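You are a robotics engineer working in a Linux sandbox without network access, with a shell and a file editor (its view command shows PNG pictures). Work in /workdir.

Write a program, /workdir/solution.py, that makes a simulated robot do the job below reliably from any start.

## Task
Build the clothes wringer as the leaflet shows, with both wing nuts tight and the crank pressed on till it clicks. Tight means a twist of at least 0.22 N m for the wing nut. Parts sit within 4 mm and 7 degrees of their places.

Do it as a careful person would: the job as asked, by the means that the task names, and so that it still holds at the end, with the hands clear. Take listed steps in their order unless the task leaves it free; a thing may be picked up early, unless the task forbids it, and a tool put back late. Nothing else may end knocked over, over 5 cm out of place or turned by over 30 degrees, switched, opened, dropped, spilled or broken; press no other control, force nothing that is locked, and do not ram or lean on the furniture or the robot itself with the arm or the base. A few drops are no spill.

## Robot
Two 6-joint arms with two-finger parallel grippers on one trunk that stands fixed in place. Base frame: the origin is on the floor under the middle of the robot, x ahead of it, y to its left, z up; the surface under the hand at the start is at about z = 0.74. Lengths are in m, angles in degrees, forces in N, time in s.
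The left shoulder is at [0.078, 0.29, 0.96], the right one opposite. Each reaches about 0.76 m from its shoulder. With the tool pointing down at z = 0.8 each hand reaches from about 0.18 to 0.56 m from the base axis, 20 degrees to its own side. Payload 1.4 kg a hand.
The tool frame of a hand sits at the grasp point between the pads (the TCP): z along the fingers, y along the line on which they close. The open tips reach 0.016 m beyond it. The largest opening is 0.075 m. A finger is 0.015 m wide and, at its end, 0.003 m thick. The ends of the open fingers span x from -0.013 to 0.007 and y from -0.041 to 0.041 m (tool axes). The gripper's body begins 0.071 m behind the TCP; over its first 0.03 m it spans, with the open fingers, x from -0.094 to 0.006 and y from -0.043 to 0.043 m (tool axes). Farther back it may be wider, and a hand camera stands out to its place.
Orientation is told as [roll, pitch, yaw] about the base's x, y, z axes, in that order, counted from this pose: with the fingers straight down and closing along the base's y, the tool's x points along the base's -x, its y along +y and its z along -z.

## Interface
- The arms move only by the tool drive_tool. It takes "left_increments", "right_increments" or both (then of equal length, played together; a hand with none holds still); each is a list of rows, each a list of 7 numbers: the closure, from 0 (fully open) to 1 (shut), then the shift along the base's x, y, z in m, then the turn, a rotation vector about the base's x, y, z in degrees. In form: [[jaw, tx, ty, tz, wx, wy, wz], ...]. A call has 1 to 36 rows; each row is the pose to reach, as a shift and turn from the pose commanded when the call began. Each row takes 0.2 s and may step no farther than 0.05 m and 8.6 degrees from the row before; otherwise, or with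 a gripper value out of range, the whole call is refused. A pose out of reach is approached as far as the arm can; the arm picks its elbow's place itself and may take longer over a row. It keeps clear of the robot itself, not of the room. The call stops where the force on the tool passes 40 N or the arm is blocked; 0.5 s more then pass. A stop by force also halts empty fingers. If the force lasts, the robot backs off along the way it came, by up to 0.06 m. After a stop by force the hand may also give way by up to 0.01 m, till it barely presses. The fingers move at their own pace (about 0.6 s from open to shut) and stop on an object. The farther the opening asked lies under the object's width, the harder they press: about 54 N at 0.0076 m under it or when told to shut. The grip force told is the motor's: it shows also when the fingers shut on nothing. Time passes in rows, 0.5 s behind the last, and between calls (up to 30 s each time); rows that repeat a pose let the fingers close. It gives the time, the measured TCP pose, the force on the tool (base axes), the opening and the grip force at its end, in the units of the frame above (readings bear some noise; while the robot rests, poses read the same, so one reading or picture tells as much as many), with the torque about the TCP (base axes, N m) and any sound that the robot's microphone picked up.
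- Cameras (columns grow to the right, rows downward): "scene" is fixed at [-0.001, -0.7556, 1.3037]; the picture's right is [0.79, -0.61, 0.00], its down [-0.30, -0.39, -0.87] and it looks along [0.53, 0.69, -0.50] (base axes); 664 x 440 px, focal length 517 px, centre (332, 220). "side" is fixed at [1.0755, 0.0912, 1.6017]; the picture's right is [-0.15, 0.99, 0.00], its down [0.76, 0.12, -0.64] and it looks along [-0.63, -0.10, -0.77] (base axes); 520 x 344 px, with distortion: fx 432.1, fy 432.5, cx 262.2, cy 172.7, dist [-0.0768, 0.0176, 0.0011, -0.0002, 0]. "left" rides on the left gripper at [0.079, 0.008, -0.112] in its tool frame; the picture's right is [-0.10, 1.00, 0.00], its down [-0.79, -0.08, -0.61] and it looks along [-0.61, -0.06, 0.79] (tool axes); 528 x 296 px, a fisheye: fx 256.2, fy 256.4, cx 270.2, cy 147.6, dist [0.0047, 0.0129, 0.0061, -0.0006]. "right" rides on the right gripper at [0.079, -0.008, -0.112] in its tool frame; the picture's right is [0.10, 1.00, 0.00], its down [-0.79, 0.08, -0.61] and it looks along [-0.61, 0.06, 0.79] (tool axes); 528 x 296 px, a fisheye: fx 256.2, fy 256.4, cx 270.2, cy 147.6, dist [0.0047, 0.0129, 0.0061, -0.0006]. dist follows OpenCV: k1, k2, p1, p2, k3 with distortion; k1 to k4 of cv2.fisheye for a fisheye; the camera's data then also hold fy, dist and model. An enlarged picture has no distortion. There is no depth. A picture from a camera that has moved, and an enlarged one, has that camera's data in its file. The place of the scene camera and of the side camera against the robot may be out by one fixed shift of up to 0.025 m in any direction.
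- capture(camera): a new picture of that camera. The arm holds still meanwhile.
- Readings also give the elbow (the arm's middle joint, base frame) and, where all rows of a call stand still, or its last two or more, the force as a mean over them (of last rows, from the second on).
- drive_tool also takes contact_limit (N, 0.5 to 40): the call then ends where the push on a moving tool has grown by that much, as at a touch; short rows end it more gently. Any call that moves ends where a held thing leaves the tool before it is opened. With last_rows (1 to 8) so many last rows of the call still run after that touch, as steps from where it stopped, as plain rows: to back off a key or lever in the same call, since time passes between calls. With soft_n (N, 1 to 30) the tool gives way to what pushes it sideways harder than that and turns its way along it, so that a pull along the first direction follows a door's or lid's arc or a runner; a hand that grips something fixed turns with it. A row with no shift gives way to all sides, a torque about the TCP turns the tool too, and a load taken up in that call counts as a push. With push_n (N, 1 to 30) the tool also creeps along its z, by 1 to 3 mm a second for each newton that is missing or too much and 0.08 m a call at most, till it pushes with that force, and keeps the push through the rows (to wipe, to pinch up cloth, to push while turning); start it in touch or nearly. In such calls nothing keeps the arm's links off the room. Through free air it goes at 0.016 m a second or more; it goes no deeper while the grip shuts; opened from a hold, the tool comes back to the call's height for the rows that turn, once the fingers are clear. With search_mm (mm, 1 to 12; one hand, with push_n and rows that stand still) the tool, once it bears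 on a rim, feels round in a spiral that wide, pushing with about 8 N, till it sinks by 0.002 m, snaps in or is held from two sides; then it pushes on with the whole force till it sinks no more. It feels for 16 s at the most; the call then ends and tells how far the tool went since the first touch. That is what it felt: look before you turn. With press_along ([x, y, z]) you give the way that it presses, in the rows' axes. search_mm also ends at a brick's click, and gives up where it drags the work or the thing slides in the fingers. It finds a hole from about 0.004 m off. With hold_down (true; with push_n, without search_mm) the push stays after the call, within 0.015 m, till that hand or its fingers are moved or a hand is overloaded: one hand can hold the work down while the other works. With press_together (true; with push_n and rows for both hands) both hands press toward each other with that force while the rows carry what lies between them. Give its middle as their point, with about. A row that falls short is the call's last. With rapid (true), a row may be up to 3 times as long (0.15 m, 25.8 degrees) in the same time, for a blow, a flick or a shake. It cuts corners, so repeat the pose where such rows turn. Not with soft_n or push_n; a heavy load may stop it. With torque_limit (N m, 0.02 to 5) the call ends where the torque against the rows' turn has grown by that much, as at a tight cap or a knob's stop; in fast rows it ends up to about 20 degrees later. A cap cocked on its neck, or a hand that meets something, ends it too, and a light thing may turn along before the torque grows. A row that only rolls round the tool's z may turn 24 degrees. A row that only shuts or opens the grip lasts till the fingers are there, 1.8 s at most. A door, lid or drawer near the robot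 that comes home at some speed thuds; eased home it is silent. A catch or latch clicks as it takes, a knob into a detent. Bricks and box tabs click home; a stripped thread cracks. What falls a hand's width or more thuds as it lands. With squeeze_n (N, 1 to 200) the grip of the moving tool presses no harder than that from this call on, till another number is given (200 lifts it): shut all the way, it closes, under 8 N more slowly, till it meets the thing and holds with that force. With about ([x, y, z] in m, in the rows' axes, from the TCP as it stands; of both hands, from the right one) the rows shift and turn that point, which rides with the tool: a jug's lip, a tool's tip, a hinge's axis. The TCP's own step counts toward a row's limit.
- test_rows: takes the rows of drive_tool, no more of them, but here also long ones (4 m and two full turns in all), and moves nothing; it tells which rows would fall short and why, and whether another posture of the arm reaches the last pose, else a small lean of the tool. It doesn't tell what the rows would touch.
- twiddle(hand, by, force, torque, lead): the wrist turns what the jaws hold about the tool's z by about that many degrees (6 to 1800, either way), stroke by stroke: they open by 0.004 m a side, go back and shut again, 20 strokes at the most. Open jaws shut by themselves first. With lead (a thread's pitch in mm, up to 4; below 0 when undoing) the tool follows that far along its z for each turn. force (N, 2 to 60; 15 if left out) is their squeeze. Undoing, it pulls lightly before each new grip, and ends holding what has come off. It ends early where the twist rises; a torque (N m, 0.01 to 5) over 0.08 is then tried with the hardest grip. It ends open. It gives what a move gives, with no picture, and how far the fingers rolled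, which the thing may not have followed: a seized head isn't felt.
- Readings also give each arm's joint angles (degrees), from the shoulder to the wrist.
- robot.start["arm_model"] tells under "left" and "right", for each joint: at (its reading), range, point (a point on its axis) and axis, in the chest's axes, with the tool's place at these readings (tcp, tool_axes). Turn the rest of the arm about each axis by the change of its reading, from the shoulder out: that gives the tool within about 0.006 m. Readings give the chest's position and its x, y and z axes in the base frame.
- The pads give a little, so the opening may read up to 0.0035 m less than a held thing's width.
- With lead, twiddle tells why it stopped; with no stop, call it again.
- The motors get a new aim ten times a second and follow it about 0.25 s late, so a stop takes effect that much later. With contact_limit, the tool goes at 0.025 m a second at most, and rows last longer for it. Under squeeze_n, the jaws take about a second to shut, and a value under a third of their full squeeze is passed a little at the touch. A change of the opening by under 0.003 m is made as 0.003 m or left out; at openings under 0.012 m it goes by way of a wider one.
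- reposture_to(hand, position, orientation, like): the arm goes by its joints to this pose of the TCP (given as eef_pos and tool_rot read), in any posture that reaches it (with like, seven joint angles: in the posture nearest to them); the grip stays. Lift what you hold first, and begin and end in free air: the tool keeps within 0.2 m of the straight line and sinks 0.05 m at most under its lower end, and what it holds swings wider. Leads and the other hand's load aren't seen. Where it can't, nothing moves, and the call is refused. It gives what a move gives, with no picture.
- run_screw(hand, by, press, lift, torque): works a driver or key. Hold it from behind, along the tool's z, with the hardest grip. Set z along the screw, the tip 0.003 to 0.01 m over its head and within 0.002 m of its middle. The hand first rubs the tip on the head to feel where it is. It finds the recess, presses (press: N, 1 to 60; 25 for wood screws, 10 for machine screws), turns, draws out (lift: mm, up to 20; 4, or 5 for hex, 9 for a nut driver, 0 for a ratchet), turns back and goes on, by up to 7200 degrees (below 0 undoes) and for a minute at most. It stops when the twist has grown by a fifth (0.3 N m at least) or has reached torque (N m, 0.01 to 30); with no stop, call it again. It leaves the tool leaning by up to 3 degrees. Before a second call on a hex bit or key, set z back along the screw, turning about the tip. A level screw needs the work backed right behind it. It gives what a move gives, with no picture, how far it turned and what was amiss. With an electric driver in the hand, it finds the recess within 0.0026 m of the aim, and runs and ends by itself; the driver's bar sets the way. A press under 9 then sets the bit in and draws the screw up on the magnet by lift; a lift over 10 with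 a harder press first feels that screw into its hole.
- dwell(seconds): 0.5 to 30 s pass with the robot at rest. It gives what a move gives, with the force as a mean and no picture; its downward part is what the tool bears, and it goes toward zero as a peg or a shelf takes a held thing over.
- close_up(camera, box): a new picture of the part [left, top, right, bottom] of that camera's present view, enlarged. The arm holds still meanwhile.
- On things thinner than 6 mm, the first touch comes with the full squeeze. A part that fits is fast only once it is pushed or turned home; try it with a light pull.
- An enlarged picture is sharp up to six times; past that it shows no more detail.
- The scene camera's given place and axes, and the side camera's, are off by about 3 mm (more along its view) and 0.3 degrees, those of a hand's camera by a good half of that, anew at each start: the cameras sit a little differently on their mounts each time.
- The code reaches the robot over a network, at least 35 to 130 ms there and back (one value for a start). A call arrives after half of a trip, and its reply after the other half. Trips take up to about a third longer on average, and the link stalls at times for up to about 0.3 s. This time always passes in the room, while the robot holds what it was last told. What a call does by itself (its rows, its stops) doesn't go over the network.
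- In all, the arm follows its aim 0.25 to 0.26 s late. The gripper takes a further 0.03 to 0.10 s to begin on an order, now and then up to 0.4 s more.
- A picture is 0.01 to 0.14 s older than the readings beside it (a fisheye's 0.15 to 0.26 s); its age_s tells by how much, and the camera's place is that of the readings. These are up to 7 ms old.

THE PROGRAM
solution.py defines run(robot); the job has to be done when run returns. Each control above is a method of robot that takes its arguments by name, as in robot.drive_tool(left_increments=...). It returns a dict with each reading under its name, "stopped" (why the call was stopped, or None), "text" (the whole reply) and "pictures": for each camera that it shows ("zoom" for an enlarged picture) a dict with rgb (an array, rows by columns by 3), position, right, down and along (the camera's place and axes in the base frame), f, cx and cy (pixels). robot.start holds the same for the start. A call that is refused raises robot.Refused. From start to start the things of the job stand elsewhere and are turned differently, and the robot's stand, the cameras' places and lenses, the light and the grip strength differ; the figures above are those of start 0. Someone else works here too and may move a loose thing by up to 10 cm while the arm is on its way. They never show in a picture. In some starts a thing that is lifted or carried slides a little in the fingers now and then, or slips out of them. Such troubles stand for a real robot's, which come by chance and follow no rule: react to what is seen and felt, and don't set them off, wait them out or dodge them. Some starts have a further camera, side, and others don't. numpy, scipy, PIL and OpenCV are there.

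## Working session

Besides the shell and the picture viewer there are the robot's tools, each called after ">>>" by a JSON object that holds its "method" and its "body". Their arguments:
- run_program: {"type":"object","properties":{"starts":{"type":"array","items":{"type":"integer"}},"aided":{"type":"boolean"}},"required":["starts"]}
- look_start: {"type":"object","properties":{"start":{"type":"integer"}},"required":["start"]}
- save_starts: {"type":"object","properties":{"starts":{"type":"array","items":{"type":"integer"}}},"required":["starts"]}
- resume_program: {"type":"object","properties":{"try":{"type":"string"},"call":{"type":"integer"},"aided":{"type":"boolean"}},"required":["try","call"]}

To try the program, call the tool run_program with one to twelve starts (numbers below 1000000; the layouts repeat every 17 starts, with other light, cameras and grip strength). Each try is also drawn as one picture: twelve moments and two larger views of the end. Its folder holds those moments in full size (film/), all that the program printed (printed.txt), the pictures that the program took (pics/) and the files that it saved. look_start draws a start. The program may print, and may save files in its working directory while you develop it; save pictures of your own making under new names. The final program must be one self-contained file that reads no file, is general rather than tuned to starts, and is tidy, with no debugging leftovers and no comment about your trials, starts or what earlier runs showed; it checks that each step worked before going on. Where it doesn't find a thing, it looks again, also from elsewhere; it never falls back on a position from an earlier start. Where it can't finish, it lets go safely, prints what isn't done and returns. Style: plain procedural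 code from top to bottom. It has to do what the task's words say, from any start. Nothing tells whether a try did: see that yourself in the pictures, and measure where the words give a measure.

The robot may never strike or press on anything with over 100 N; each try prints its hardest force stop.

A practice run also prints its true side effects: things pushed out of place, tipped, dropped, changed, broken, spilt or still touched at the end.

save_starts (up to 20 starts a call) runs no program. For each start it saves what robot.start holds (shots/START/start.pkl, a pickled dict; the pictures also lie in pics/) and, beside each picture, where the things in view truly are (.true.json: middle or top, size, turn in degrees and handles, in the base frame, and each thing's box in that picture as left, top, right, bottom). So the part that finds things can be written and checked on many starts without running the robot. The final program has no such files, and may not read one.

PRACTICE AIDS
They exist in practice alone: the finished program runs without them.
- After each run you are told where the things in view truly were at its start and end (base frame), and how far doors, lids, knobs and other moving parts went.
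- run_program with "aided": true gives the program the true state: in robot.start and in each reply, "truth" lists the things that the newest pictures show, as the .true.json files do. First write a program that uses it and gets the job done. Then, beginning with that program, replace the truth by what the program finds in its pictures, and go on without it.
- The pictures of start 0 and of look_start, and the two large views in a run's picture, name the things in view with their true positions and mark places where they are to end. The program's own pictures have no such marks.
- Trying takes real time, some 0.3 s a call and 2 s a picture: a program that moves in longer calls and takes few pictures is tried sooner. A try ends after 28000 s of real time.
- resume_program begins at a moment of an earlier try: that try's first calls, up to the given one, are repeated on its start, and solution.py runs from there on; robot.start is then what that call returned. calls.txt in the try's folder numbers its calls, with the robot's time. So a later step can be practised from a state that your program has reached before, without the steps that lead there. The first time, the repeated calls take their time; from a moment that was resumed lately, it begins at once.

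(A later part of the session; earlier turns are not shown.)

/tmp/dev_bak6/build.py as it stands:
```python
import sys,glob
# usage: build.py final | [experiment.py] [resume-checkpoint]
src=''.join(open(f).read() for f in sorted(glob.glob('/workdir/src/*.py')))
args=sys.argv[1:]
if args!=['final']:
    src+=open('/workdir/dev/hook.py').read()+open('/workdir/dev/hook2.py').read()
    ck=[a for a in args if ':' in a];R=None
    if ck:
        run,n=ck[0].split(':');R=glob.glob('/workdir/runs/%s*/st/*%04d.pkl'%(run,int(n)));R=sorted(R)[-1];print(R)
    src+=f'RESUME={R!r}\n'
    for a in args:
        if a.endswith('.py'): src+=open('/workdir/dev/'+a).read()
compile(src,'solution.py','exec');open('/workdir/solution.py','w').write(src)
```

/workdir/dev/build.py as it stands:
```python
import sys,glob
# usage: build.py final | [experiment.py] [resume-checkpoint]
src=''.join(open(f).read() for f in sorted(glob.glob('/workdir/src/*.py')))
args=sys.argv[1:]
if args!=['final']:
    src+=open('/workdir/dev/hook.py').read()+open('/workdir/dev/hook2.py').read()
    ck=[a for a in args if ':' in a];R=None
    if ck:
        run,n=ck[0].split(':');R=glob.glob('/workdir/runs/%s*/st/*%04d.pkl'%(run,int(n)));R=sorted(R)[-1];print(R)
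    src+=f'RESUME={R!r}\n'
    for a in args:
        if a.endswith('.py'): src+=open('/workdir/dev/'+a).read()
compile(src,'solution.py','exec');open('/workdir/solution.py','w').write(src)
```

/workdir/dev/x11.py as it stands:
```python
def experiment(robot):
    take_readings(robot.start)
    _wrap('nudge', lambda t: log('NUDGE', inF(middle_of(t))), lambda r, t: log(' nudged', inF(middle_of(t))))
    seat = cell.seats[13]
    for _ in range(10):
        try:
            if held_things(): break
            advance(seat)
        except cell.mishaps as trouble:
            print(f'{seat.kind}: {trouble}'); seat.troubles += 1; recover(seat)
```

>>> {"method": "run_program", "body": {"starts": [86,85,83,91,96,93,79,74]}}

```text
start 86: the program ran to its end; ended at 144 s after 65 calls; force stops 0; side effects: none; picture: runs/054_start86/film.png
truly, at the start (base frame, m): wringer frame middle [0.555, -0.04, 0.843], turned -90.0 degrees; drip pan middle [0.557, -0.278, 0.759], turned 0.0 degrees; bottom bearing middle [0.393, 0.053, 0.758], turned 102.0 degrees; tall bearing middle [0.423, 0.106, 0.77], turned -90.0 degrees; pinned bearing middle [0.314, -0.076, 0.76], turned 96.0 degrees; coil spring middle [0.307, -0.026, 0.748], turned -90.0 degrees; feed board middle [0.495, 0.335, 0.761], turned 0.0 degrees; bottom bearing middle [0.444, -0.073, 0.758], turned -48.0 degrees; tall bearing middle [0.446, -0.184, 0.77], turned -27.0 degrees; pinned bearing middle [0.423, -0.128, 0.764], turned -90.0 degrees; coil spring middle [0.378, -0.003, 0.763], turned 145.0 degrees; feed board middle [0.497, -0.469, 0.761], turned 0.0 degrees; grey roller middle [0.493, 0.176, 0.77], turned -90.0 degrees; cream roller middle [0.495, 0.256, 0.77], turned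 -90.0 degrees; red bridge middle [0.497, -0.386, 0.762], turned 0.0 degrees; wing nut middle [0.323, 0.066, 0.748], turned 46.0 degrees
truly, at the end (base frame, m): wringer frame middle [0.555, -0.04, 0.843], turned -90.0 degrees; drip pan middle [0.554, -0.041, 0.764], turned 90.0 degrees; bottom bearing middle [0.393, 0.053, 0.758], turned 102.0 degrees; tall bearing middle [0.423, 0.106, 0.77], turned -90.0 degrees; pinned bearing middle [0.314, -0.076, 0.76], turned 96.0 degrees; coil spring middle [0.307, -0.026, 0.748], turned -90.0 degrees; feed board middle [0.495, 0.335, 0.761], turned 0.0 degrees; bottom bearing middle [0.444, -0.073, 0.758], turned -48.0 degrees; tall bearing middle [0.446, -0.184, 0.77], turned -27.0 degrees; pinned bearing middle [0.423, -0.128, 0.764], turned -90.0 degrees; coil spring middle [0.378, -0.003, 0.763], turned 145.0 degrees; feed board middle [0.497, -0.469, 0.761], turned 0.0 degrees; grey roller middle [0.493, 0.176, 0.77], turned -90.0 degrees; cream roller middle [0.495, 0.256, 0.77], turned -90.0 degrees; red bridge middle [0.497, -0.386, 0.762], turned 0.0 degrees; wing nut middle [0.323, 0.066, 0.748], turned 46.0 degrees

start 85: the program ran to its end; ended at 153 s after 68 calls; force stops 0; side effects: none; picture: runs/054_start85/film.png
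truly, at the start (base frame, m): wringer frame middle [0.555, 0.01, 0.843], turned -90.0 degrees; drip pan middle [0.555, -0.227, 0.759], turned 0.0 degrees; bottom bearing middle [0.428, 0.01, 0.758], turned 2.0 degrees; tall bearing middle [0.423, 0.156, 0.77], turned -90.0 degrees; pinned bearing middle [0.423, 0.098, 0.764], turned -90.0 degrees; coil spring middle [0.357, 0.084, 0.763], turned -55.0 degrees; feed board middle [0.495, 0.385, 0.761], turned 0.0 degrees; bottom bearing middle [0.334, 0.04, 0.758], turned -77.0 degrees; tall bearing middle [0.401, -0.138, 0.77], turned -56.0 degrees; pinned bearing middle [0.423, -0.078, 0.764], turned -90.0 degrees; coil spring middle [0.321, -0.039, 0.755], turned 87.0 degrees; feed board middle [0.495, -0.418, 0.761], turned 0.0 degrees; grey roller middle [0.493, 0.226, 0.77], turned -90.0 degrees; cream roller middle [0.495, 0.306, 0.77], turned -90.0 degrees; red bridge middle [0.537, -0.35, 0.762], turned -1.0 degrees; wing nut middle [0.36, 0.151, 0.756], turned -177.0 degrees
truly, at the end (base frame, m): wringer frame middle [0.555, 0.01, 0.843], turned -90.0 degrees; drip pan middle [0.556, 0.009, 0.764], turned 89.0 degrees; bottom bearing middle [0.428, 0.01, 0.758], turned 2.0 degrees; tall bearing middle [0.423, 0.156, 0.77], turned -90.0 degrees; pinned bearing middle [0.423, 0.098, 0.764], turned -90.0 degrees; coil spring middle [0.357, 0.084, 0.763], turned -55.0 degrees; feed board middle [0.495, 0.385, 0.761], turned 0.0 degrees; bottom bearing middle [0.334, 0.04, 0.758], turned -77.0 degrees; tall bearing middle [0.401, -0.138, 0.77], turned -56.0 degrees; pinned bearing middle [0.423, -0.078, 0.764], turned -90.0 degrees; coil spring middle [0.321, -0.039, 0.755], turned 87.0 degrees; feed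 board middle [0.495, -0.418, 0.761], turned 0.0 degrees; grey roller middle [0.493, 0.226, 0.77], turned -90.0 degrees; cream roller middle [0.495, 0.306, 0.77], turned -90.0 degrees; red bridge middle [0.537, -0.35, 0.762], turned -2.0 degrees; wing nut middle [0.36, 0.151, 0.756], turned -177.0 degrees

start 83: the program ran to its end; ended at 203 s after 89 calls; force stops 0; side effects: none; picture: runs/054_start83/film.png
truly, at the start (base frame, m): wringer frame middle [0.505, -0.09, 0.843], turned -90.0 degrees; drip pan middle [0.505, -0.327, 0.759], turned 0.0 degrees; bottom bearing middle [0.373, -0.06, 0.758], turned -90.0 degrees; tall bearing middle [0.352, 0.061, 0.77], turned -173.0 degrees; pinned bearing middle [0.373, -0.002, 0.764], turned -90.0 degrees; coil spring middle [0.253, -0.024, 0.748], turned 88.0 degrees; feed board middle [0.445, 0.285, 0.761], turned 0.0 degrees; bottom bearing middle [0.342, -0.115, 0.758], turned -178.0 degrees; tall bearing middle [0.373, -0.236, 0.77], turned -90.0 degrees; pinned bearing middle [0.342, -0.179, 0.764], turned 14.0 degrees; coil spring middle [0.263, -0.116, 0.755], turned 68.0 degrees; feed board middle [0.445, -0.518, 0.761], turned 0.0 degrees; grey roller middle [0.443, 0.126, 0.77], turned -90.0 degrees; cream roller middle [0.445, 0.206, 0.77], turned -90.0 degrees; red bridge middle [0.445, -0.435, 0.762], turned 0.0 degrees; wing nut middle [0.304, 0.02, 0.758], turned -90.0 degrees
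truly, at the end (base frame, m): wringer frame middle [0.505, -0.09, 0.843], turned -90.0 degrees; drip pan middle [0.505, -0.089, 0.764], turned 90.0 degrees; bottom bearing middle [0.373, -0.06, 0.758], turned -90.0 degrees; tall bearing middle [0.352, 0.061, 0.77], turned -173.0 degrees; pinned bearing middle [0.373, -0.002, 0.764], turned -90.0 degrees; coil spring middle [0.253, -0.024, 0.748], turned 88.0 degrees; feed board middle [0.445, 0.285, 0.761], turned 0.0 degrees; bottom bearing middle [0.342, -0.115, 0.758], turned -178.0 degrees; tall bearing middle [0.373, -0.236, 0.77], turned -90.0 degrees; pinned bearing middle [0.342, -0.179, 0.764], turned 14.0 degrees; coil spring middle [0.263, -0.116, 0.755], turned 68.0 degrees; feed board middle [0.445, -0.518, 0.761], turned 0.0 degrees; grey roller middle [0.443, 0.126, 0.77], turned -90.0 degrees; cream roller middle [0.445, 0.206, 0.77], turned -90.0 degrees; red bridge middle [0.445, -0.44, 0.762], turned 3.0 degrees; wing nut middle [0.304, 0.02, 0.758], turned -90.0 degrees

start 91: the program ran to its end; ended at 171 s after 74 calls; force stops 0; side effects: none; picture: runs/054_start91/film.png
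truly, at the start (base frame, m): wringer frame middle [0.505, -0.09, 0.843], turned -90.0 degrees; drip pan middle [0.505, -0.327, 0.759], turned 0.0 degrees; bottom bearing middle [0.359, -0.071, 0.758], turned -71.0 degrees; tall bearing middle [0.373, 0.056, 0.77], turned -90.0 degrees; pinned bearing middle [0.348, -0.005, 0.764], turned 3.0 degrees; coil spring middle [0.261, -0.085, 0.755], turned -125.0 degrees; feed board middle [0.445, 0.285, 0.761], turned 0.0 degrees; bottom bearing middle [0.313, -0.152, 0.758], turned 106.0 degrees; tall bearing middle [0.373, -0.236, 0.77], turned -90.0 degrees; pinned bearing middle [0.373, -0.178, 0.764], turned -90.0 degrees; coil spring middle [0.417, -0.041, 0.755], turned 35.0 degrees; feed board middle [0.445, -0.518, 0.761], turned 0.0 degrees; grey roller middle [0.443, 0.126, 0.77], turned -90.0 degrees; cream roller middle [0.445, 0.206, 0.77], turned -90.0 degrees; red bridge middle [0.445, -0.435, 0.762], turned 0.0 degrees; wing nut middle [0.28, 0.05, 0.756], turned -123.0 degrees
truly, at the end (base frame, m): wringer frame middle [0.505, -0.09, 0.843], turned -90.0 degrees; drip pan middle [0.506, -0.09, 0.764], turned 91.0 degrees; bottom bearing middle [0.359, -0.071, 0.758], turned -71.0 degrees; tall bearing middle [0.373, 0.056, 0.77], turned -90.0 degrees; pinned bearing middle [0.348, -0.005, 0.764], turned 3.0 degrees; coil spring middle [0.261, -0.085, 0.755], turned -125.0 degrees; feed board middle [0.445, 0.285, 0.761], turned 0.0 degrees; bottom bearing middle [0.313, -0.152, 0.758], turned 106.0 degrees; tall bearing middle [0.373, -0.236, 0.77], turned -90.0 degrees; pinned bearing middle [0.373, -0.178, 0.764], turned -90.0 degrees; coil spring middle [0.417, -0.041, 0.755], turned 35.0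 degrees; feed board middle [0.445, -0.518, 0.761], turned 0.0 degrees; grey roller middle [0.443, 0.126, 0.77], turned -90.0 degrees; cream roller middle [0.445, 0.206, 0.77], turned -90.0 degrees; red bridge middle [0.445, -0.435, 0.762], turned 0.0 degrees; wing nut middle [0.28, 0.05, 0.756], turned -123.0 degrees

start 96: the program ran to its end; ended at 178 s after 84 calls; force stops 0; side effects: none; picture: runs/054_start96/film.png
truly, at the start (base frame, m): wringer frame middle [0.555, -0.09, 0.843], turned -90.0 degrees; drip pan middle [0.555, -0.327, 0.759], turned 0.0 degrees; bottom bearing middle [0.315, -0.143, 0.754], turned -34.0 degrees; tall bearing middle [0.445, 0.021, 0.77], turned -176.0 degrees; pinned bearing middle [0.387, -0.042, 0.764], turned 132.0 degrees; coil spring middle [0.369, -0.117, 0.763], turned -2.0 degrees; feed board middle [0.495, 0.285, 0.761], turned 0.0 degrees; bottom bearing middle [0.446, -0.064, 0.758], turned 180.0 degrees; tall bearing middle [0.423, -0.236, 0.77], turned -90.0 degrees; pinned bearing middle [0.423, -0.178, 0.764], turned -90.0 degrees; coil spring middle [0.311, -0.04, 0.755], turned 75.0 degrees; feed board middle [0.495, -0.518, 0.761], turned 0.0 degrees; grey roller middle [0.493, 0.126, 0.77], turned -90.0 degrees; cream roller middle [0.495, 0.206, 0.77], turned -90.0 degrees; red bridge middle [0.495, -0.435, 0.762], turned 0.0 degrees; wing nut middle [0.354, 0.02, 0.758], turned -90.0 degrees
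truly, at the end (base frame, m): wringer frame middle [0.555, -0.09, 0.843], turned -90.0 degrees; drip pan middle [0.555, -0.09, 0.764], turned 91.0 degrees; bottom bearing middle [0.315, -0.143, 0.754], turned -34.0 degrees; tall bearing middle [0.445, 0.021, 0.77], turned -176.0 degrees; pinned bearing middle [0.387, -0.042, 0.764], turned 132.0 degrees; coil spring middle [0.369, -0.117, 0.763], turned -2.0 degrees; feed board middle [0.495, 0.285, 0.761], turned 0.0 degrees; bottom bearing middle [0.446, -0.064, 0.758], turned 180.0 degrees; tall bearing middle [0.423, -0.236, 0.77], turned -90.0 degrees; pinned bearing middle [0.423, -0.178, 0.764], turned -90.0 degrees; coil spring middle [0.311, -0.04, 0.755], turned 75.0 degrees; feed board middle [0.495, -0.518, 0.761], turned 0.0 degrees; grey roller middle [0.493, 0.126, 0.77], turned -90.0 degrees; cream roller middle [0.495, 0.206, 0.77], turned -90.0 degrees; red bridge middle [0.495, -0.435, 0.762], turned 0.0 degrees; wing nut middle [0.354, 0.02, 0.758], turned -90.0 degrees

start 93: the program ran to its end; ended at 148 s after 71 calls; force stops 0; side effects: none; picture: runs/054_start93/film.png
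truly, at the start (base frame, m): wringer frame middle [0.555, 0.11, 0.843], turned -90.0 degrees; drip pan middle [0.558, -0.135, 0.759], turned -1.0 degrees; bottom bearing middle [0.423, 0.14, 0.758], turned -90.0 degrees; tall bearing middle [0.39, 0.249, 0.77], turned 96.0 degrees; pinned bearing middle [0.423, 0.198, 0.764], turned -90.0 degrees; coil spring middle [0.338, 0.054, 0.763], turned -120.0 degrees; feed board middle [0.495, 0.485, 0.761], turned 0.0 degrees; bottom bearing middle [0.423, 0.08, 0.758], turned -90.0 degrees; tall bearing middle [0.423, -0.036, 0.77], turned -90.0 degrees; pinned bearing middle [0.316, 0.155, 0.761], turned 111.0 degrees; coil spring middle [0.301, 0.092, 0.748], turned -87.0 degrees; feed board middle [0.493, -0.324, 0.761], turned -1.0 degrees; grey roller middle [0.493, 0.326, 0.77], turned -90.0 degrees; cream roller middle [0.495, 0.406, 0.77], turned -90.0 degrees; red bridge middle [0.495, -0.241, 0.762], turned -1.0 degrees; wing nut middle [0.323, 0.221, 0.748], turned 174.0 degrees
truly, at the end (base frame, m): wringer frame middle [0.555, 0.11, 0.843], turned -90.0 degrees; drip pan middle [0.554, 0.109, 0.764], turned 90.0 degrees; bottom bearing middle [0.423, 0.14, 0.758], turned -90.0 degrees; tall bearing middle [0.39, 0.249, 0.77], turned 96.0 degrees; pinned bearing middle [0.423, 0.198, 0.764], turned -90.0 degrees; coil spring middle [0.338, 0.054, 0.763], turned -120.0 degrees; feed board middle [0.495, 0.485, 0.761], turned 0.0 degrees; bottom bearing middle [0.423, 0.08, 0.758], turned -90.0 degrees; tall bearing middle [0.423, -0.036, 0.77], turned -90.0 degrees; pinned bearing middle [0.316, 0.155, 0.761], turned 111.0 degrees; coil spring middle [0.301, 0.092, 0.748], turned -87.0 degrees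; feed board middle [0.493, -0.324, 0.761], turned -1.0 degrees; grey roller middle [0.493, 0.326, 0.77], turned -90.0 degrees; cream roller middle [0.495, 0.406, 0.77], turned -90.0 degrees; red bridge middle [0.495, -0.241, 0.762], turned -1.0 degrees; wing nut middle [0.323, 0.221, 0.748], turned 174.0 degrees

start 79: the program ran to its end; ended at 166 s after 70 calls; force stops 0; side effects: none; picture: runs/054_start79/film.png
truly, at the start (base frame, m): wringer frame middle [0.555, -0.09, 0.843], turned -90.0 degrees; drip pan middle [0.555, -0.327, 0.759], turned 0.0 degrees; bottom bearing middle [0.315, -0.143, 0.754], turned -34.0 degrees; tall bearing middle [0.445, 0.021, 0.77], turned -176.0 degrees; pinned bearing middle [0.387, -0.042, 0.764], turned 132.0 degrees; coil spring middle [0.369, -0.117, 0.763], turned -2.0 degrees; feed board middle [0.495, 0.285, 0.761], turned 0.0 degrees; bottom bearing middle [0.446, -0.064, 0.758], turned 180.0 degrees; tall bearing middle [0.423, -0.236, 0.77], turned -90.0 degrees; pinned bearing middle [0.423, -0.178, 0.764], turned -90.0 degrees; coil spring middle [0.311, -0.04, 0.755], turned 75.0 degrees; feed board middle [0.495, -0.518, 0.761], turned 0.0 degrees; grey roller middle [0.493, 0.126, 0.77], turned -90.0 degrees; cream roller middle [0.495, 0.206, 0.77], turned -90.0 degrees; red bridge middle [0.495, -0.435, 0.762], turned 0.0 degrees; wing nut middle [0.354, 0.02, 0.758], turned -90.0 degrees
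truly, at the end (base frame, m): wringer frame middle [0.555, -0.09, 0.843], turned -90.0 degrees; drip pan middle [0.554, -0.089, 0.764], turned 90.0 degrees; bottom bearing middle [0.315, -0.143, 0.754], turned -34.0 degrees; tall bearing middle [0.445, 0.021, 0.77], turned -176.0 degrees; pinned bearing middle [0.387, -0.042, 0.764], turned 132.0 degrees; coil spring middle [0.369, -0.117, 0.763], turned -2.0 degrees; feed board middle [0.495, 0.285, 0.761], turned 0.0 degrees; bottom bearing middle [0.446, -0.064, 0.758], turned 180.0 degrees; tall bearing middle [0.423, -0.236, 0.77], turned -90.0 degrees; pinned bearing middle [0.423, -0.178, 0.764], turned -90.0 degrees; coil spring middle [0.311, -0.04, 0.755], turned 75.0 degrees; feed board middle [0.495, -0.518, 0.761], turned 0.0 degrees; grey roller middle [0.493, 0.126, 0.77], turned -90.0 degrees; cream roller middle [0.495, 0.206, 0.77], turned -90.0 degrees; red bridge middle [0.495, -0.435, 0.762], turned 0.0 degrees; wing nut middle [0.354, 0.02, 0.758], turned -90.0 degrees

start 74: the program ran to its end; ended at 169 s after 73 calls; force stops 0; side effects: none; picture: runs/054_start74/film.png
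truly, at the start (base frame, m): wringer frame middle [0.505, -0.09, 0.843], turned -90.0 degrees; drip pan middle [0.505, -0.327, 0.759], turned 0.0 degrees; bottom bearing middle [0.359, -0.071, 0.758], turned -71.0 degrees; tall bearing middle [0.373, 0.056, 0.77], turned -90.0 degrees; pinned bearing middle [0.348, -0.005, 0.764], turned 3.0 degrees; coil spring middle [0.261, -0.085, 0.755], turned -125.0 degrees; feed board middle [0.445, 0.285, 0.761], turned 0.0 degrees; bottom bearing middle [0.313, -0.152, 0.758], turned 106.0 degrees; tall bearing middle [0.373, -0.236, 0.77], turned -90.0 degrees; pinned bearing middle [0.373, -0.178, 0.764], turned -90.0 degrees; coil spring middle [0.417, -0.041, 0.755], turned 35.0 degrees; feed board middle [0.445, -0.518, 0.761], turned 0.0 degrees; grey roller middle [0.443, 0.126, 0.77], turned -90.0 degrees; cream roller middle [0.445, 0.206, 0.77], turned -90.0 degrees; red bridge middle [0.445, -0.435, 0.762], turned 0.0 degrees; wing nut middle [0.28, 0.05, 0.756], turned -123.0 degrees
truly, at the end (base frame, m): wringer frame middle [0.505, -0.09, 0.843], turned -90.0 degrees; drip pan middle [0.505, -0.091, 0.764], turned 90.0 degrees; bottom bearing middle [0.359, -0.071, 0.758], turned -71.0 degrees; tall bearing middle [0.373, 0.056, 0.77], turned -90.0 degrees; pinned bearing middle [0.348, -0.005, 0.764], turned 3.0 degrees; coil spring middle [0.261, -0.085, 0.755], turned -125.0 degrees; feed board middle [0.445, 0.285, 0.761], turned 0.0 degrees; bottom bearing middle [0.313, -0.152, 0.758], turned 106.0 degrees; tall bearing middle [0.373, -0.236, 0.77], turned -90.0 degrees; pinned bearing middle [0.373, -0.178, 0.764], turned -90.0 degrees; coil spring middle [0.417, -0.041, 0.755], turned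 35.0 degrees; feed board middle [0.445, -0.518, 0.761], turned 0.0 degrees; grey roller middle [0.443, 0.126, 0.77], turned -90.0 degrees; cream roller middle [0.445, 0.206, 0.77], turned -90.0 degrees; red bridge middle [0.445, -0.435, 0.762], turned 0.0 degrees; wing nut middle [0.28, 0.05, 0.756], turned -123.0 degrees
```

```bash
cd /workdir; for d in runs/054_*; do echo $d; grep -E "^[a-zA-Z]|END|heard" $d/out.txt | uniq -c; done; rm -rf runs/054_*/{pics,st,ov}; python3 dev/build.py x11.py 053_start97:674
```

```text
runs/054_start74
      1 [73 169s] END wall 571 cpu 130
runs/054_start79
      1 [70 166s] END wall 568 cpu 134
runs/054_start83
      1 drip pan: the right arm was stopped: stopped in row 4 (right hand): the held thing left the tool; the commanded pose is now the measured one
      1 drip pan: the drip pan has slipped out of the fingers
      1 [89 203s] END wall 592 cpu 136
runs/054_start85
      1 [68 153s] END wall 536 cpu 123
runs/054_start86
      1 [65 144s] END wall 511 cpu 114
runs/054_start91
      1 [74 171s] END wall 543 cpu 116
runs/054_start93
      1 [71 148s] END wall 486 cpu 110
runs/054_start96
      1 [84 178s] END wall 579 cpu 132
/workdir/runs/053_start97/st/ck0674.pkl
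```

>>> {"method": "resume_program", "body": {"try": "053_start97", "call": 674}}

```text
start 97: the program ran to its end; ended at 1289 s after 35 calls; force stops 0; side effects: wr nut1 is still touched; picture: runs/055_start97/film.png
truly, at the start (base frame, m): wringer frame middle [0.505, -0.04, 0.843], turned -90.0 degrees; drip pan middle [0.505, -0.277, 0.759], turned 0.0 degrees; bottom bearing middle [0.394, -0.035, 0.758], turned 18.0 degrees; tall bearing middle [0.392, 0.1, 0.77], turned -10.0 degrees; pinned bearing middle [0.373, 0.048, 0.764], turned -90.0 degrees; coil spring middle [0.264, 0.049, 0.755], turned 128.0 degrees; feed board middle [0.445, 0.335, 0.761], turned 0.0 degrees; bottom bearing middle [0.308, -0.035, 0.758], turned -87.0 degrees; tall bearing middle [0.373, -0.186, 0.77], turned -90.0 degrees; pinned bearing middle [0.373, -0.128, 0.764], turned -90.0 degrees; coil spring middle [0.317, -0.096, 0.763], turned -33.0 degrees; feed board middle [0.445, -0.468, 0.761], turned 0.0 degrees; grey roller middle [0.443, 0.176, 0.77], turned -90.0 degrees; cream roller middle [0.445, 0.256, 0.77], turned -90.0 degrees; red bridge middle [0.445, -0.385, 0.762], turned 0.0 degrees; wing nut middle [0.328, 0.091, 0.756], turned -67.0 degrees
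truly, at the end (base frame, m): wringer frame middle [0.505, -0.04, 0.843], turned -90.0 degrees; drip pan middle [0.505, -0.04, 0.764], turned 90.0 degrees; bottom bearing middle [0.505, 0.085, 0.82], turned 91.0 degrees; tall bearing middle [0.505, -0.165, 0.853], turned -90.0 degrees; pinned bearing middle [0.505, 0.085, 0.891], turned -90.0 degrees; coil spring middle [0.505, 0.086, 0.909], turned -112.0 degrees; feed board middle [0.445, 0.335, 0.761], turned 0.0 degrees; bottom bearing middle [0.506, -0.165, 0.82], turned -90.0 degrees; tall bearing middle [0.505, 0.086, 0.853], turned -90.0 degrees; pinned bearing middle [0.505, -0.165, 0.891], turned -90.0 degrees; coil spring middle [0.505, -0.165, 0.909], turned -125.0 degrees; feed board middle [0.445, -0.468, 0.761], turned 0.0 degrees; grey roller middle [0.506, -0.052, 0.83], turned 0.0 degrees; cream roller middle [0.506, -0.041, 0.875], turned -180.0 degrees; red bridge middle [0.505, -0.04, 0.931], turned 90.0 degrees; wing nut middle [0.484, 0.085, 0.947], turned -106.0 degrees
```

```bash
cd /workdir; cat runs/055_start97/out.txt | cut -c1-220 | head -120
```

```text
wing nut: the wing nut is out of reach where it seems to lie
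[674 0s] RECOVER
[678 1227s]  fit l frame 0.72 n76 x2 e22 [ 1.4  0.7 -0.8] [ 0.   0.3 -0. ]
[678 1227s] SEARCH wing nut
[681 1235s]  fit r frame 0.80 n72 x2 e27 [-3.5  2.4 -1.3] [-0.   0.1  0. ]
[683 1239s]  fit r frame 0.76 n73 x1 e25 [-2.9  0.  -1. ] [-0.2  0.2  0.5]
[683 1239s] NUDGE [-227.3 -151.5   12.6]
[686 1249s]  fit r wing nut 0.43 n115 x16 e-4 [ 0.7  5.3 -4.6] [-2.4 -7.2  8.7]
[686 1249s]  fit r wing nut 0.47 n114 x5 e4 BOLD [-1.5  2.   3. ] [  2.3 -22.9   5. ]
[690 1258s]  nudged [-201.8 -135.6   12.6]
wing nut: the wing nut is out of reach where it seems to lie
[690 1258s] RECOVER
[694 1264s]  fit l frame 0.70 n73 x0 e20 [-0.1  0.6 -0.7] [ 0.1  0.2 -0.1]
[694 1264s] SEARCH wing nut
[697 1269s]  fit r frame 0.81 n130 x1 e50 [0.6 0.5 1.3] [ 0.1 -0.4 -0. ]
[699 1272s]  fit r frame 0.69 n69 x1 e18 [-1.3  0.3  0.7] [-0.1  0.3  0.2]
[699 1272s] TAKE r wing nut [-205.6 -136.2   14.8] w11 tilt9 yaw-10 [4.2 9.5 5.5]
[702 1280s]  fit r wing nut 0.74 n122 x1 e39 [0.1 1.2 0.8] [1.  3.6 0.4]
[704 1283s]  fit r wing nut 0.76 n109 x1 e37 [-0.7  0.3  0.2] [0.9 0.5 0. ]
[706 1286s]  fit r wing nut 0.73 n95 x0 e30 [-0.3 -0.1  0.2] [0.4 0.5 0.1]
[707 1288s]  took 9.9  [ 0.6 -0.5  0. ] [ 0.   0.  -0.3]
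[709 1289s]  fit r wing nut 0.75 n69 x5 e21 [-0.1 -0.  -0.9] [ -1.  -10.   -0.5]
[709 1289s] END wall 1493 cpu 21
```

View /workdir/runs/055_start97/film.png

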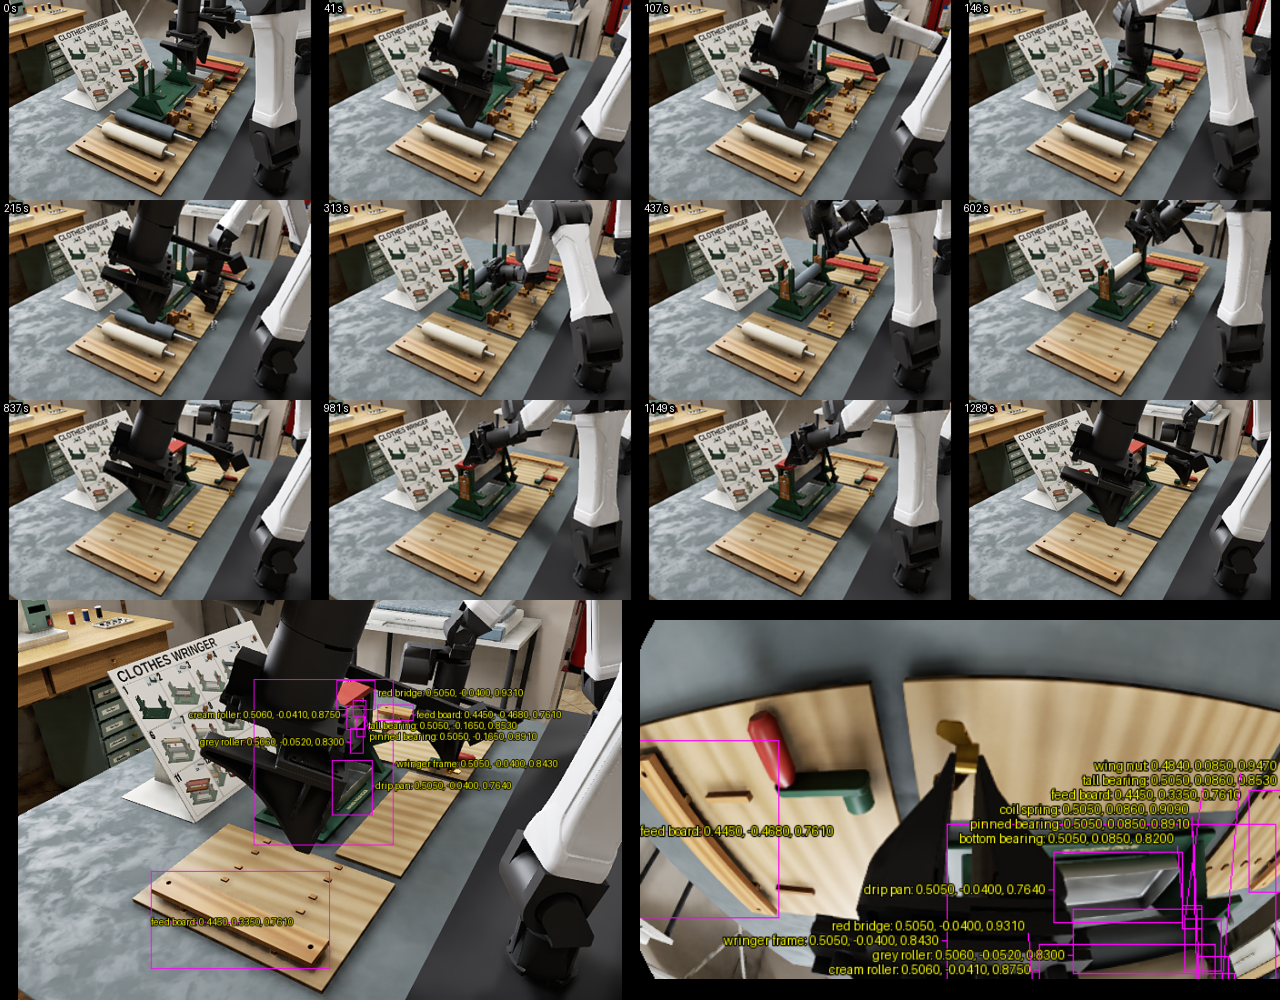

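```bash
cd /workdir; rm -rf runs/055_*/{pics,st}
cat src/10_geometry.py src/20_models.py
```

```text
"""Builds the clothes wringer of the leaflet with both arms.

Every part has a solid model. The models are fitted to the edges in the cameras' pictures, which gives the
poses of the parts and, from the frame, the true poses of the hands. Grips are chosen by reach and clearance.
Lengths are in m (the models' drawings in mm), angles in degrees, poses are 4 x 4 matrices in the base frame.
"""
from functools import cache
from types import SimpleNamespace

import cv2
import numpy as np
from scipy.ndimage import minimum_filter1d
from scipy.spatial import ConvexHull
from scipy.spatial.transform import Rotation

MM = 0.001
X, Y, Z = np.eye(3)


# ---------------------------------------------------------------- poses

def pose(position=(0, 0, 0), rotation=np.eye(3)):
    """One pose, or many from many positions or rotations."""
    matrix = np.zeros(np.broadcast_shapes(np.shape(position)[:-1], rotation.shape[:-2]) + (4, 4))
    matrix[..., :3, :3], matrix[..., :3, 3], matrix[..., 3, 3] = rotation, position, 1
    return matrix


def rot(axis, degrees=1.0):
    return Rotation.from_rotvec(np.radians(degrees)[..., None] * np.asarray(axis, float)).as_matrix()


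def turn(axis, degrees=1.0):
    return pose(rotation=rot(axis, degrees))


def inverse(matrix):
    return np.linalg.inv(matrix)


def apply(matrix, points):
    """Carries a point or a list of points by a pose, or a list of points by each of many poses."""
    shift = matrix[:3, 3] if matrix.ndim == 2 else matrix[:, None, :3, 3]
    return np.asarray(points) @ np.swapaxes(matrix[..., :3, :3], -1, -2) + shift


def unit(vectors):
    return vectors / (np.linalg.norm(vectors, axis=-1, keepdims=True) + 1e-12)


def shifted(matrix, shift):
    return pose(shift) @ matrix


def difference(target, start):
    """The shift and the rotation vector (degrees) that lead from start to target, in base axes."""
    spin = Rotation.from_matrix(target[:3, :3] @ start[:3, :3].T).as_rotvec(degrees=True)
    return target[:3, 3] - start[:3, 3], spin


def moved(start, shift, spin):
    return pose(start[..., :3, 3] + shift, rot(spin) @ start[..., :3, :3])


def about(place, motion):
    """A motion given in the axes of a pose, as a motion in the base frame."""
    return place @ motion @ inverse(place)


def gap(first, second):
    shift, spin = difference(first, second)
    return np.linalg.norm(shift), np.linalg.norm(spin)


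def blend(start, target, share):
    shift, spin = difference(target, start)
    return moved(start, share * shift, share * spin)


# ---------------------------------------------------------------- solid models

def prism(outline, low, high, axis=2):
    """Corners of a convex outline drawn out along an axis."""
    return np.array([np.insert(np.array(point, float), axis, end) for point in outline for end in (low, high)])


def block(x, y, z):
    return np.array([(a, b, c) for a in x for b in y for c in z], float)


def lathe(profile, centre=(0, 0), axis=2, sides=20):
    """Corners of a convex turned shape; the profile lists (place along the axis, radius)."""
    angles = np.arange(sides) * 2 * np.pi / sides
    return np.array([np.insert(centre + radius * np.array([np.cos(a), np.sin(a)]), axis, place)
                     for place, radius in profile for a in angles])


def depth_in(planes, points):
    """How far points lie outside a convex solid (negative inside)."""
    return (points @ planes[:, :3].T + planes[:, 3]).max(axis=-1)


def make_model(shapes, spacing=1.5, marks=(), above=-np.inf):
    """A union of convex shapes with points sampled on their edges above a height. Marks add edges but no matter."""
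    hulls = [ConvexHull(shape * MM) for shape in list(shapes) + list(marks)]
    solids = [np.unique(np.round(np.vstack([hull.equations, np.c_[np.eye(3), -hull.max_bound], np.c_[-np.eye(3), hull.min_bound]]), 6), axis=0)
              for hull in hulls[:len(shapes)]]
    rows = []
    for index, hull in enumerate(hulls):
        samples = []
        for face, neighbours in enumerate(hull.neighbors):
            for corner, other in enumerate(neighbours):
                first, second = hull.equations[face, :3], hull.equations[other, :3]
                if other < face or first @ second > 0.9995:
                    continue
                a, b = hull.points[np.delete(hull.simplices[face], corner)]
                length = np.linalg.norm(b - a)
                count = max(1, round(length / (spacing * MM)))
                for share in (np.arange(count) + 0.5) / count:
                    samples.append([*(a + share * (b - a)), *(b - a) / length, *first, *second, length / count])
        samples = np.array(samples)
        points, first, second = samples[:, :3], samples[:, 6:9], samples[:, 9:12]
        sharp = (first * second).sum(1) < 0.85
        covered = np.zeros((3, len(points)), bool)
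        for probe, way in enumerate((first + second, first - second, second - first)):
            for planes in solids[:index] + solids[index + 1:] if index < len(solids) else ():
                covered[probe] |= depth_in(planes, points + 0.3 * MM * unit(way)) < 0
        keep = np.where(sharp, covered.sum(0) % 2 == 0, ~covered[0])
        rows.append(np.column_stack([samples, sharp, (points[:, 2] > above * MM) | (index >= len(solids))])[keep])
    rows = np.vstack(rows)
    corners = [hull.points[hull.vertices] for hull in hulls[:len(shapes)]]
    middles = np.array([(c.min(0) + c.max(0)) / 2 for c in corners])
    everything = np.vstack(corners)
    outline = np.vstack([everything, rows[:, :3]])
    outline = outline[np.unique(np.round(outline / (2 * spacing * MM)), axis=0, return_index=True)[1]]
    rows = rows[rows[:, 14] > 0]
    return SimpleNamespace(
        points=rows[:, :3], tangents=rows[:, 3:6], first=rows[:, 6:9], second=rows[:, 9:12],
        lengths=rows[:, 12], sharp=rows[:, 13] > 0, solids=solids, middles=middles, outline=outline, pieces=corners, holes=(),
        corners=everything[ConvexHull(everything).vertices], boxes=np.array([(c.min(0), c.max(0)) for c in corners]),
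        radii=np.array([np.linalg.norm(c - m, axis=1).max() for c, m in zip(corners, middles)]),
        centre=(everything.min(0) + everything.max(0)) / 2, size=np.linalg.norm(np.ptp(everything, axis=0)) / 2)


def hidden(model, eye, points, margin=-0.15 * MM):
    """Which of the points the model, grown by the margin, hides from the eye, all in the model's frame."""
    result = np.zeros(len(points), bool)
    rays = eye - points
    lengths = (rays * rays).sum(1)
    for planes, middle, radius in zip(model.solids, model.middles, model.radii + margin):
        share = np.clip(((middle - points) * rays).sum(1) / lengths, 0, 1)
        near = np.flatnonzero(~result & (((points + share[:, None] * rays - middle) ** 2).sum(1) < radius ** 2))
        if len(near):
            height = points[near] @ planes[:, :3].T + planes[:, 3] - margin
            slope = rays[near] @ planes[:, :3].T + 1e-12
            crossing = -height / slope
            result[near] = np.where(slope < 0, crossing, 0).max(1).clip(0) < np.where(slope > 0, crossing, 1).min(1)
    return result


def screened(bodies, eye, points, margin=-0.15 * MM):
    """Which of the points any of the bodies, a list of (model, pose), hides from the eye."""
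    result = np.zeros(len(points), bool)
    for model, place in bodies:
        back = inverse(place)
        result[~result] = hidden(model, apply(back, eye), apply(back, points[~result]), margin)
    return result


def distances(model, points, cap):
    """How far points lie from the model, up to the cap, all in the model's frame."""
    flat = points.reshape(-1, 3)
    result = np.full(len(flat), cap)
    near = np.arange(len(flat))
    for axis, (low, high) in enumerate(zip(model.boxes[:, 0].min(0), model.boxes[:, 1].max(0))):
        near = near[np.abs(flat[near, axis] - (low + high) / 2) < (high - low) / 2 + cap]
    columns = flat[near].T.copy()
    for planes, (low, high) in zip(model.solids, model.boxes) if len(near) else ():
        inside = near[((columns > low[:, None] - cap) & (columns < high[:, None] + cap)).all(0)]
        if len(inside):
            result[inside] = np.minimum(result[inside], depth_in(planes, flat[inside]))
    return result.reshape(points.shape[:-1])


def clearance(movers, places, obstacles, cap=0.012):
    """The least distance, up to the cap, between the movers at each of their places and the obstacles.

    Movers and obstacles are lists of (model, pose); the movers' poses are relative to the places.
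    """
    result = np.full(len(places), cap)
    for model, offset in movers:
        poses = places @ offset
        centres = apply(poses, model.centre[None])[:, 0]
        for other, place in obstacles:
            local = apply(inverse(place), centres)[:, None]
            apart = np.maximum(other.boxes[:, 0] - local, local - other.boxes[:, 1]).clip(0)
            near = np.flatnonzero((np.linalg.norm(apart, axis=2).min(1) < model.size + cap) & (result > -2 * MM))
            for some in np.array_split(near, len(near) // 300 + 1) if len(near) else ():
                relative = inverse(place) @ poses[some]
                ours = distances(other, apply(relative, model.outline), cap).min(1)
                theirs = distances(model, apply(inverse(relative), other.outline), cap).min(1)
                result[some] = np.minimum.reduce([result[some], ours, theirs])
    return result


# ---------------------------------------------------------------- the parts, drawn in mm

def rounded(xs, ys, radius):
    """The outline of a rectangle with rounded corners."""
    corners = ((xs[1] - radius, ys[1] - radius), (xs[0] + radius, ys[1] - radius),
               (xs[0] + radius, ys[0] + radius), (xs[1] - radius, ys[0] + radius))
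    return np.array([(x + radius * np.cos(angle), y + radius * np.sin(angle)) for quarter, (x, y) in enumerate(corners)
                     for angle in (quarter + np.linspace(0, 1, 5)) * np.pi / 2])


def frame_model():
    """Origin under the middle of the base, x away from the robot, the rollers along y."""
    shapes = [block((-74.2, 74.2), (-149.5, 149.5), (1, 11.6))]
    for side in (1, -1):
        cheek = (side * 117.2, side * 134.7)
        shapes.append(prism([(-65.5, 11.6), (65.5, 11.6), (27.4, 69.3), (-27.4, 69.3)], *cheek, axis=1))
        shapes.append(block((side * 53, side * 56), (-60.5, 60.5), (11.6, 15.6)))
        shapes.append(block((-29, 29), (side * 103, side * 106), (11.6, 15.6)))
        for way in (1, -1):
            shapes.append(block((way * 14.35, way * 27), cheek, (69.3, 184.7)))
            shapes.append(prism([(way * 27, 66.3), (way * 27, 96.9), (way * 74.8, 96.9), (way * 74.8, 89.3)], *cheek, axis=1))
            shapes.append(lathe([(96.9, 2.9), (108.5, 2.9), (111.5, 1.8)], (way * 56.5, side * 126), sides=14))
            stud = [(184.7, 2.9), (205, 2.9), (205.8, 2.3)] if side != way else [(184.7, 2.9), (193.3, 2.9), (196.3, 1.8)]
            shapes.append(lathe(stud, (way * 20.7, side * 126), sides=14))
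    return make_model(shapes)


def bearing_model(height, groove_above, groove_below, extra=()):
    """Origin under the middle, the shaft's grooves along y."""
    arc = np.linspace(0, np.pi, 9)
    xs, cuts = np.r_[-12.1, -6.8 * np.cos(arc), 12.1], np.r_[0, 6.8 * np.sin(arc), 0]
    shapes = [prism([(xs[k], z) for k in (n, n + 1) for z in (groove_below * cuts[k], height - groove_above * cuts[k])],
                    -13.5, 13.5, axis=1) for n in range(len(xs) - 1)]
    shapes += [block((a * 12.1, a * 18.9), (b * 9.8, b * 13.5), (0, height)) for a in (1, -1) for b in (1, -1)]
    return make_model(shapes + list(extra), 1.0)


def roller_model(with_crank_end):
    """Origin in the middle, the axis along y, the crank's end at -y."""
    shapes = [lathe([(-110, 19.5), (-107.5, 22), (107.5, 22), (110, 19.5)], axis=1, sides=28),
              lathe([(-152.7 if with_crank_end else -142, 6.1), (142, 6.1)], axis=1)]
    if with_crank_end:
        shapes.append(lathe([(-170, 3.5), (-167.6, 4.65), (-152.7, 4.65)], axis=1))
    return make_model(shapes)


def plank_model(width, thickness, holes):
    """Origin under the middle, the length along y."""
    marks = [lathe([(thickness - 0.1, 3.7), (thickness, 3.7)], (x, y), sides=16) for x in holes for y in (126, -126)]
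    model = make_model([block((-width / 2, width / 2), (-140, 140), (0, thickness))], marks=marks)
    model.holes = block(holes, (126, -126), (thickness,)) * MM
    return model


def pan_model():
    """Origin under the middle, the length along y. It is so shiny that only the edges of its rim and its floor show."""
    ring = rounded((-50, 50), (-100, 100), 8)
    inner = ring * (49.2 / 50, 99.2 / 100)
    walls = [prism([ring[k - 1], ring[k], inner[k], inner[k - 1]], 1, 22) for k in range(len(ring))]
    return make_model(walls + [prism(ring, 0, 1)], 2.5, [prism(rounded((-48, 48), (-98, 98), 5), 3, 3.1)], above=20)


def spring_model(spin):
    """Origin under the middle, the axis along z. Its edges are those of the wire; a core hides the far side."""
    def normal(turns, around):
        angle = 2 * np.pi * turns + np.radians(spin)
        return np.column_stack([np.cos(angle) * np.cos(around), np.sin(angle) * np.cos(around), np.sin(around)])

    def surface(turns, around):
        height = np.interp(turns, (0, 0.72, 6.28, 7), (1.1, 1.2, 29.4, 29.5))
        return MM * (7.1 * normal(turns, 0 * around) + np.outer(height, Z) + 1.2 * normal(turns, around))

    rows = []
    for arounds, along, across, length in ((np.arange(12) / 2, 0, 0.25, 1.2), (np.arange(-2, 3) / 2, 1 / 72, 0, 1.2)):
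        turns, around = (grid.ravel() for grid in np.meshgrid(np.arange(0, 7, 1 / 36), arounds * np.pi / 3))
        step = along, across * np.pi / 3
        points = surface(turns, around)
        rows.append(np.column_stack([points, unit(surface(turns + step[1] / 100, around + step[0]) - points),
                                     normal(turns - step[0], around - step[1]), normal(turns + step[0], around + step[1]),
                                     np.full(len(points), length * MM)]))
    rows = np.vstack(rows)
    model = make_model([lathe([(0, 8.3), (30.6, 8.3)])], 1.0)
    model.points, model.tangents, model.first, model.second = np.split(rows[:, :12], 4, axis=1)
    model.lengths, model.sharp = rows[:, 12], np.zeros(len(rows), bool)
    model.solids = make_model([lathe([(2.5, 5.6), (28, 5.6)])]).solids
    return model


def nut_model():
    """Origin under the hub, the axis along z, the wings along x."""
    wing = [(6.4, 2.3), (17.5, 9.2), (17.8, 12), (17.7, 19), (15.5, 20.9), (11.2, 20.5), (5.9, 9.8)]
    shapes = [prism([(way * x, z) for x, z in wing], -2, 2, axis=1) for way in (1, -1)]
    return make_model(shapes + [lathe([(0, 7.8), (11, 7.8)], sides=24)], 0.7, [lathe([(-0.05, 3.3), (11.05, 3.3)], sides=16)])


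def crank_model():
    """Origin at the bottom of the socket, which opens toward +y; the arm hangs along -z."""
    plate = prism(rounded((-10.5, 10.5), (-61.5, 10.5), 5.2), -5.7, 0, axis=1)
    hub = lathe([(0, 10.7), (18.3, 10.7)], axis=1)
    handle = lathe([(-5.7, 6.3), (-15.9, 10.6), (-55.6, 10.6), (-61.5, 8)], (0, -54.5), axis=1)
    return make_model([plate, hub, handle], 1.0, [lathe([(18.2, 6.2), (18.3, 6.2)], axis=1)])


def finger_model(side):
    """In tool axes, with the pad's face at y = 0."""
    sections = [(16, 6.5, -0.3, 0, 1.9), (4, 6.8, -10.6, 0, 4.3), (-10, 7.2, -23.7, 0.6, 6.3),
                (-25, 7.6, -37, 1.4, 11.1), (-40, 8, -48.2, 2.2, 17.2), (-52, 8.4, -69.1, 2.8, 22.1),
                (-62, 8.6, -93.7, 3.3, 22.5), (-71, 8.6, -93.7, 3.3, 22.5)]
    rings = [block((front, back), (side * inner, side * outer), (z,)) for z, front, back, inner, outer in sections]
    return make_model([np.vstack(pair) for pair in zip(rings, rings[1:])], 1.2)


def hand_model():
    """The gripper behind its fingers, in tool axes."""
    return make_model([block((-92, 7), (-44, 44), (-88, -65)), lathe([(-195, 30), (-88, 30)], (-44, 0), sides=10),
                       block((-100, -70), (-17, 17), (-122, -88))], 2.5)


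def camera_model():
    """A hand's camera on its stalk, in tool axes."""
    return make_model([block((-16, 70), (-12, 12), (-126, -114)),
                       prism([(63, -121), (83, -105.5), (98, -125), (78, -140.5)], -21, 21, axis=1)], 2.5)


def stand_model():
    """The robot's platform, its mast and the feet of its arms in the base frame, with the berth that the arms give them."""
    feet = [lathe([(865, 62), (1030, 58)], (65, y), sides=8) for y in (300, -300)]
    return make_model([block((-100, 168), (-470, 470), (770, 865)), block((-100, 10), (-50, 50), (865, 1500)), *feet], 8)


FRAME = frame_model()
FINGERS = {side: finger_model(side) for side in (1, -1)}
HAND = hand_model()
CAMERA = camera_model()
STAND = stand_model()
WRIST = make_model([block((-40, 38), (-38, 38), (-38, 110)), block((-104, -40), (-36, 36), (25, 112))], 5)
FOREARM = make_model([block((-85, 42), (-42, 42), (-35, 225))], 6)
LEAFLET = make_model([prism([(115, 0), (265, 290), (400, 290), (400, 0)], -290, 290, axis=1)], 12)
COILS = [spring_model(spin) for spin in range(0, 360, 30)]
WEIGHTS = {'grey roller': 4.6, 'cream roller': 4.5, 'bridge': 1.1, 'feed board': 0.6, 'drip pan': 1.25, 'crank': 0.55}
MODELS = {
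    'drip pan': pan_model(),
    'bottom bearing': bearing_model(20, 1, 0),
    'tall bearing': bearing_model(45, 1, 1),
    'pinned bearing': bearing_model(18, 0, 1, [lathe([(18, 5), (28.8, 5), (32, 3.6)])]),
    'grey roller': roller_model(True),
    'cream roller': roller_model(False),
    'spring': COILS[0],
    'bridge': plank_model(56, 12, (20.7, -20.7)),
    'feed board': plank_model(46, 10, (0,)),
    'wing nut': nut_model(),
    'crank': crank_model(),
    'parts board': make_model([block((-60, 60), (-166, 166), (0, 8))], 2.5),
}
```

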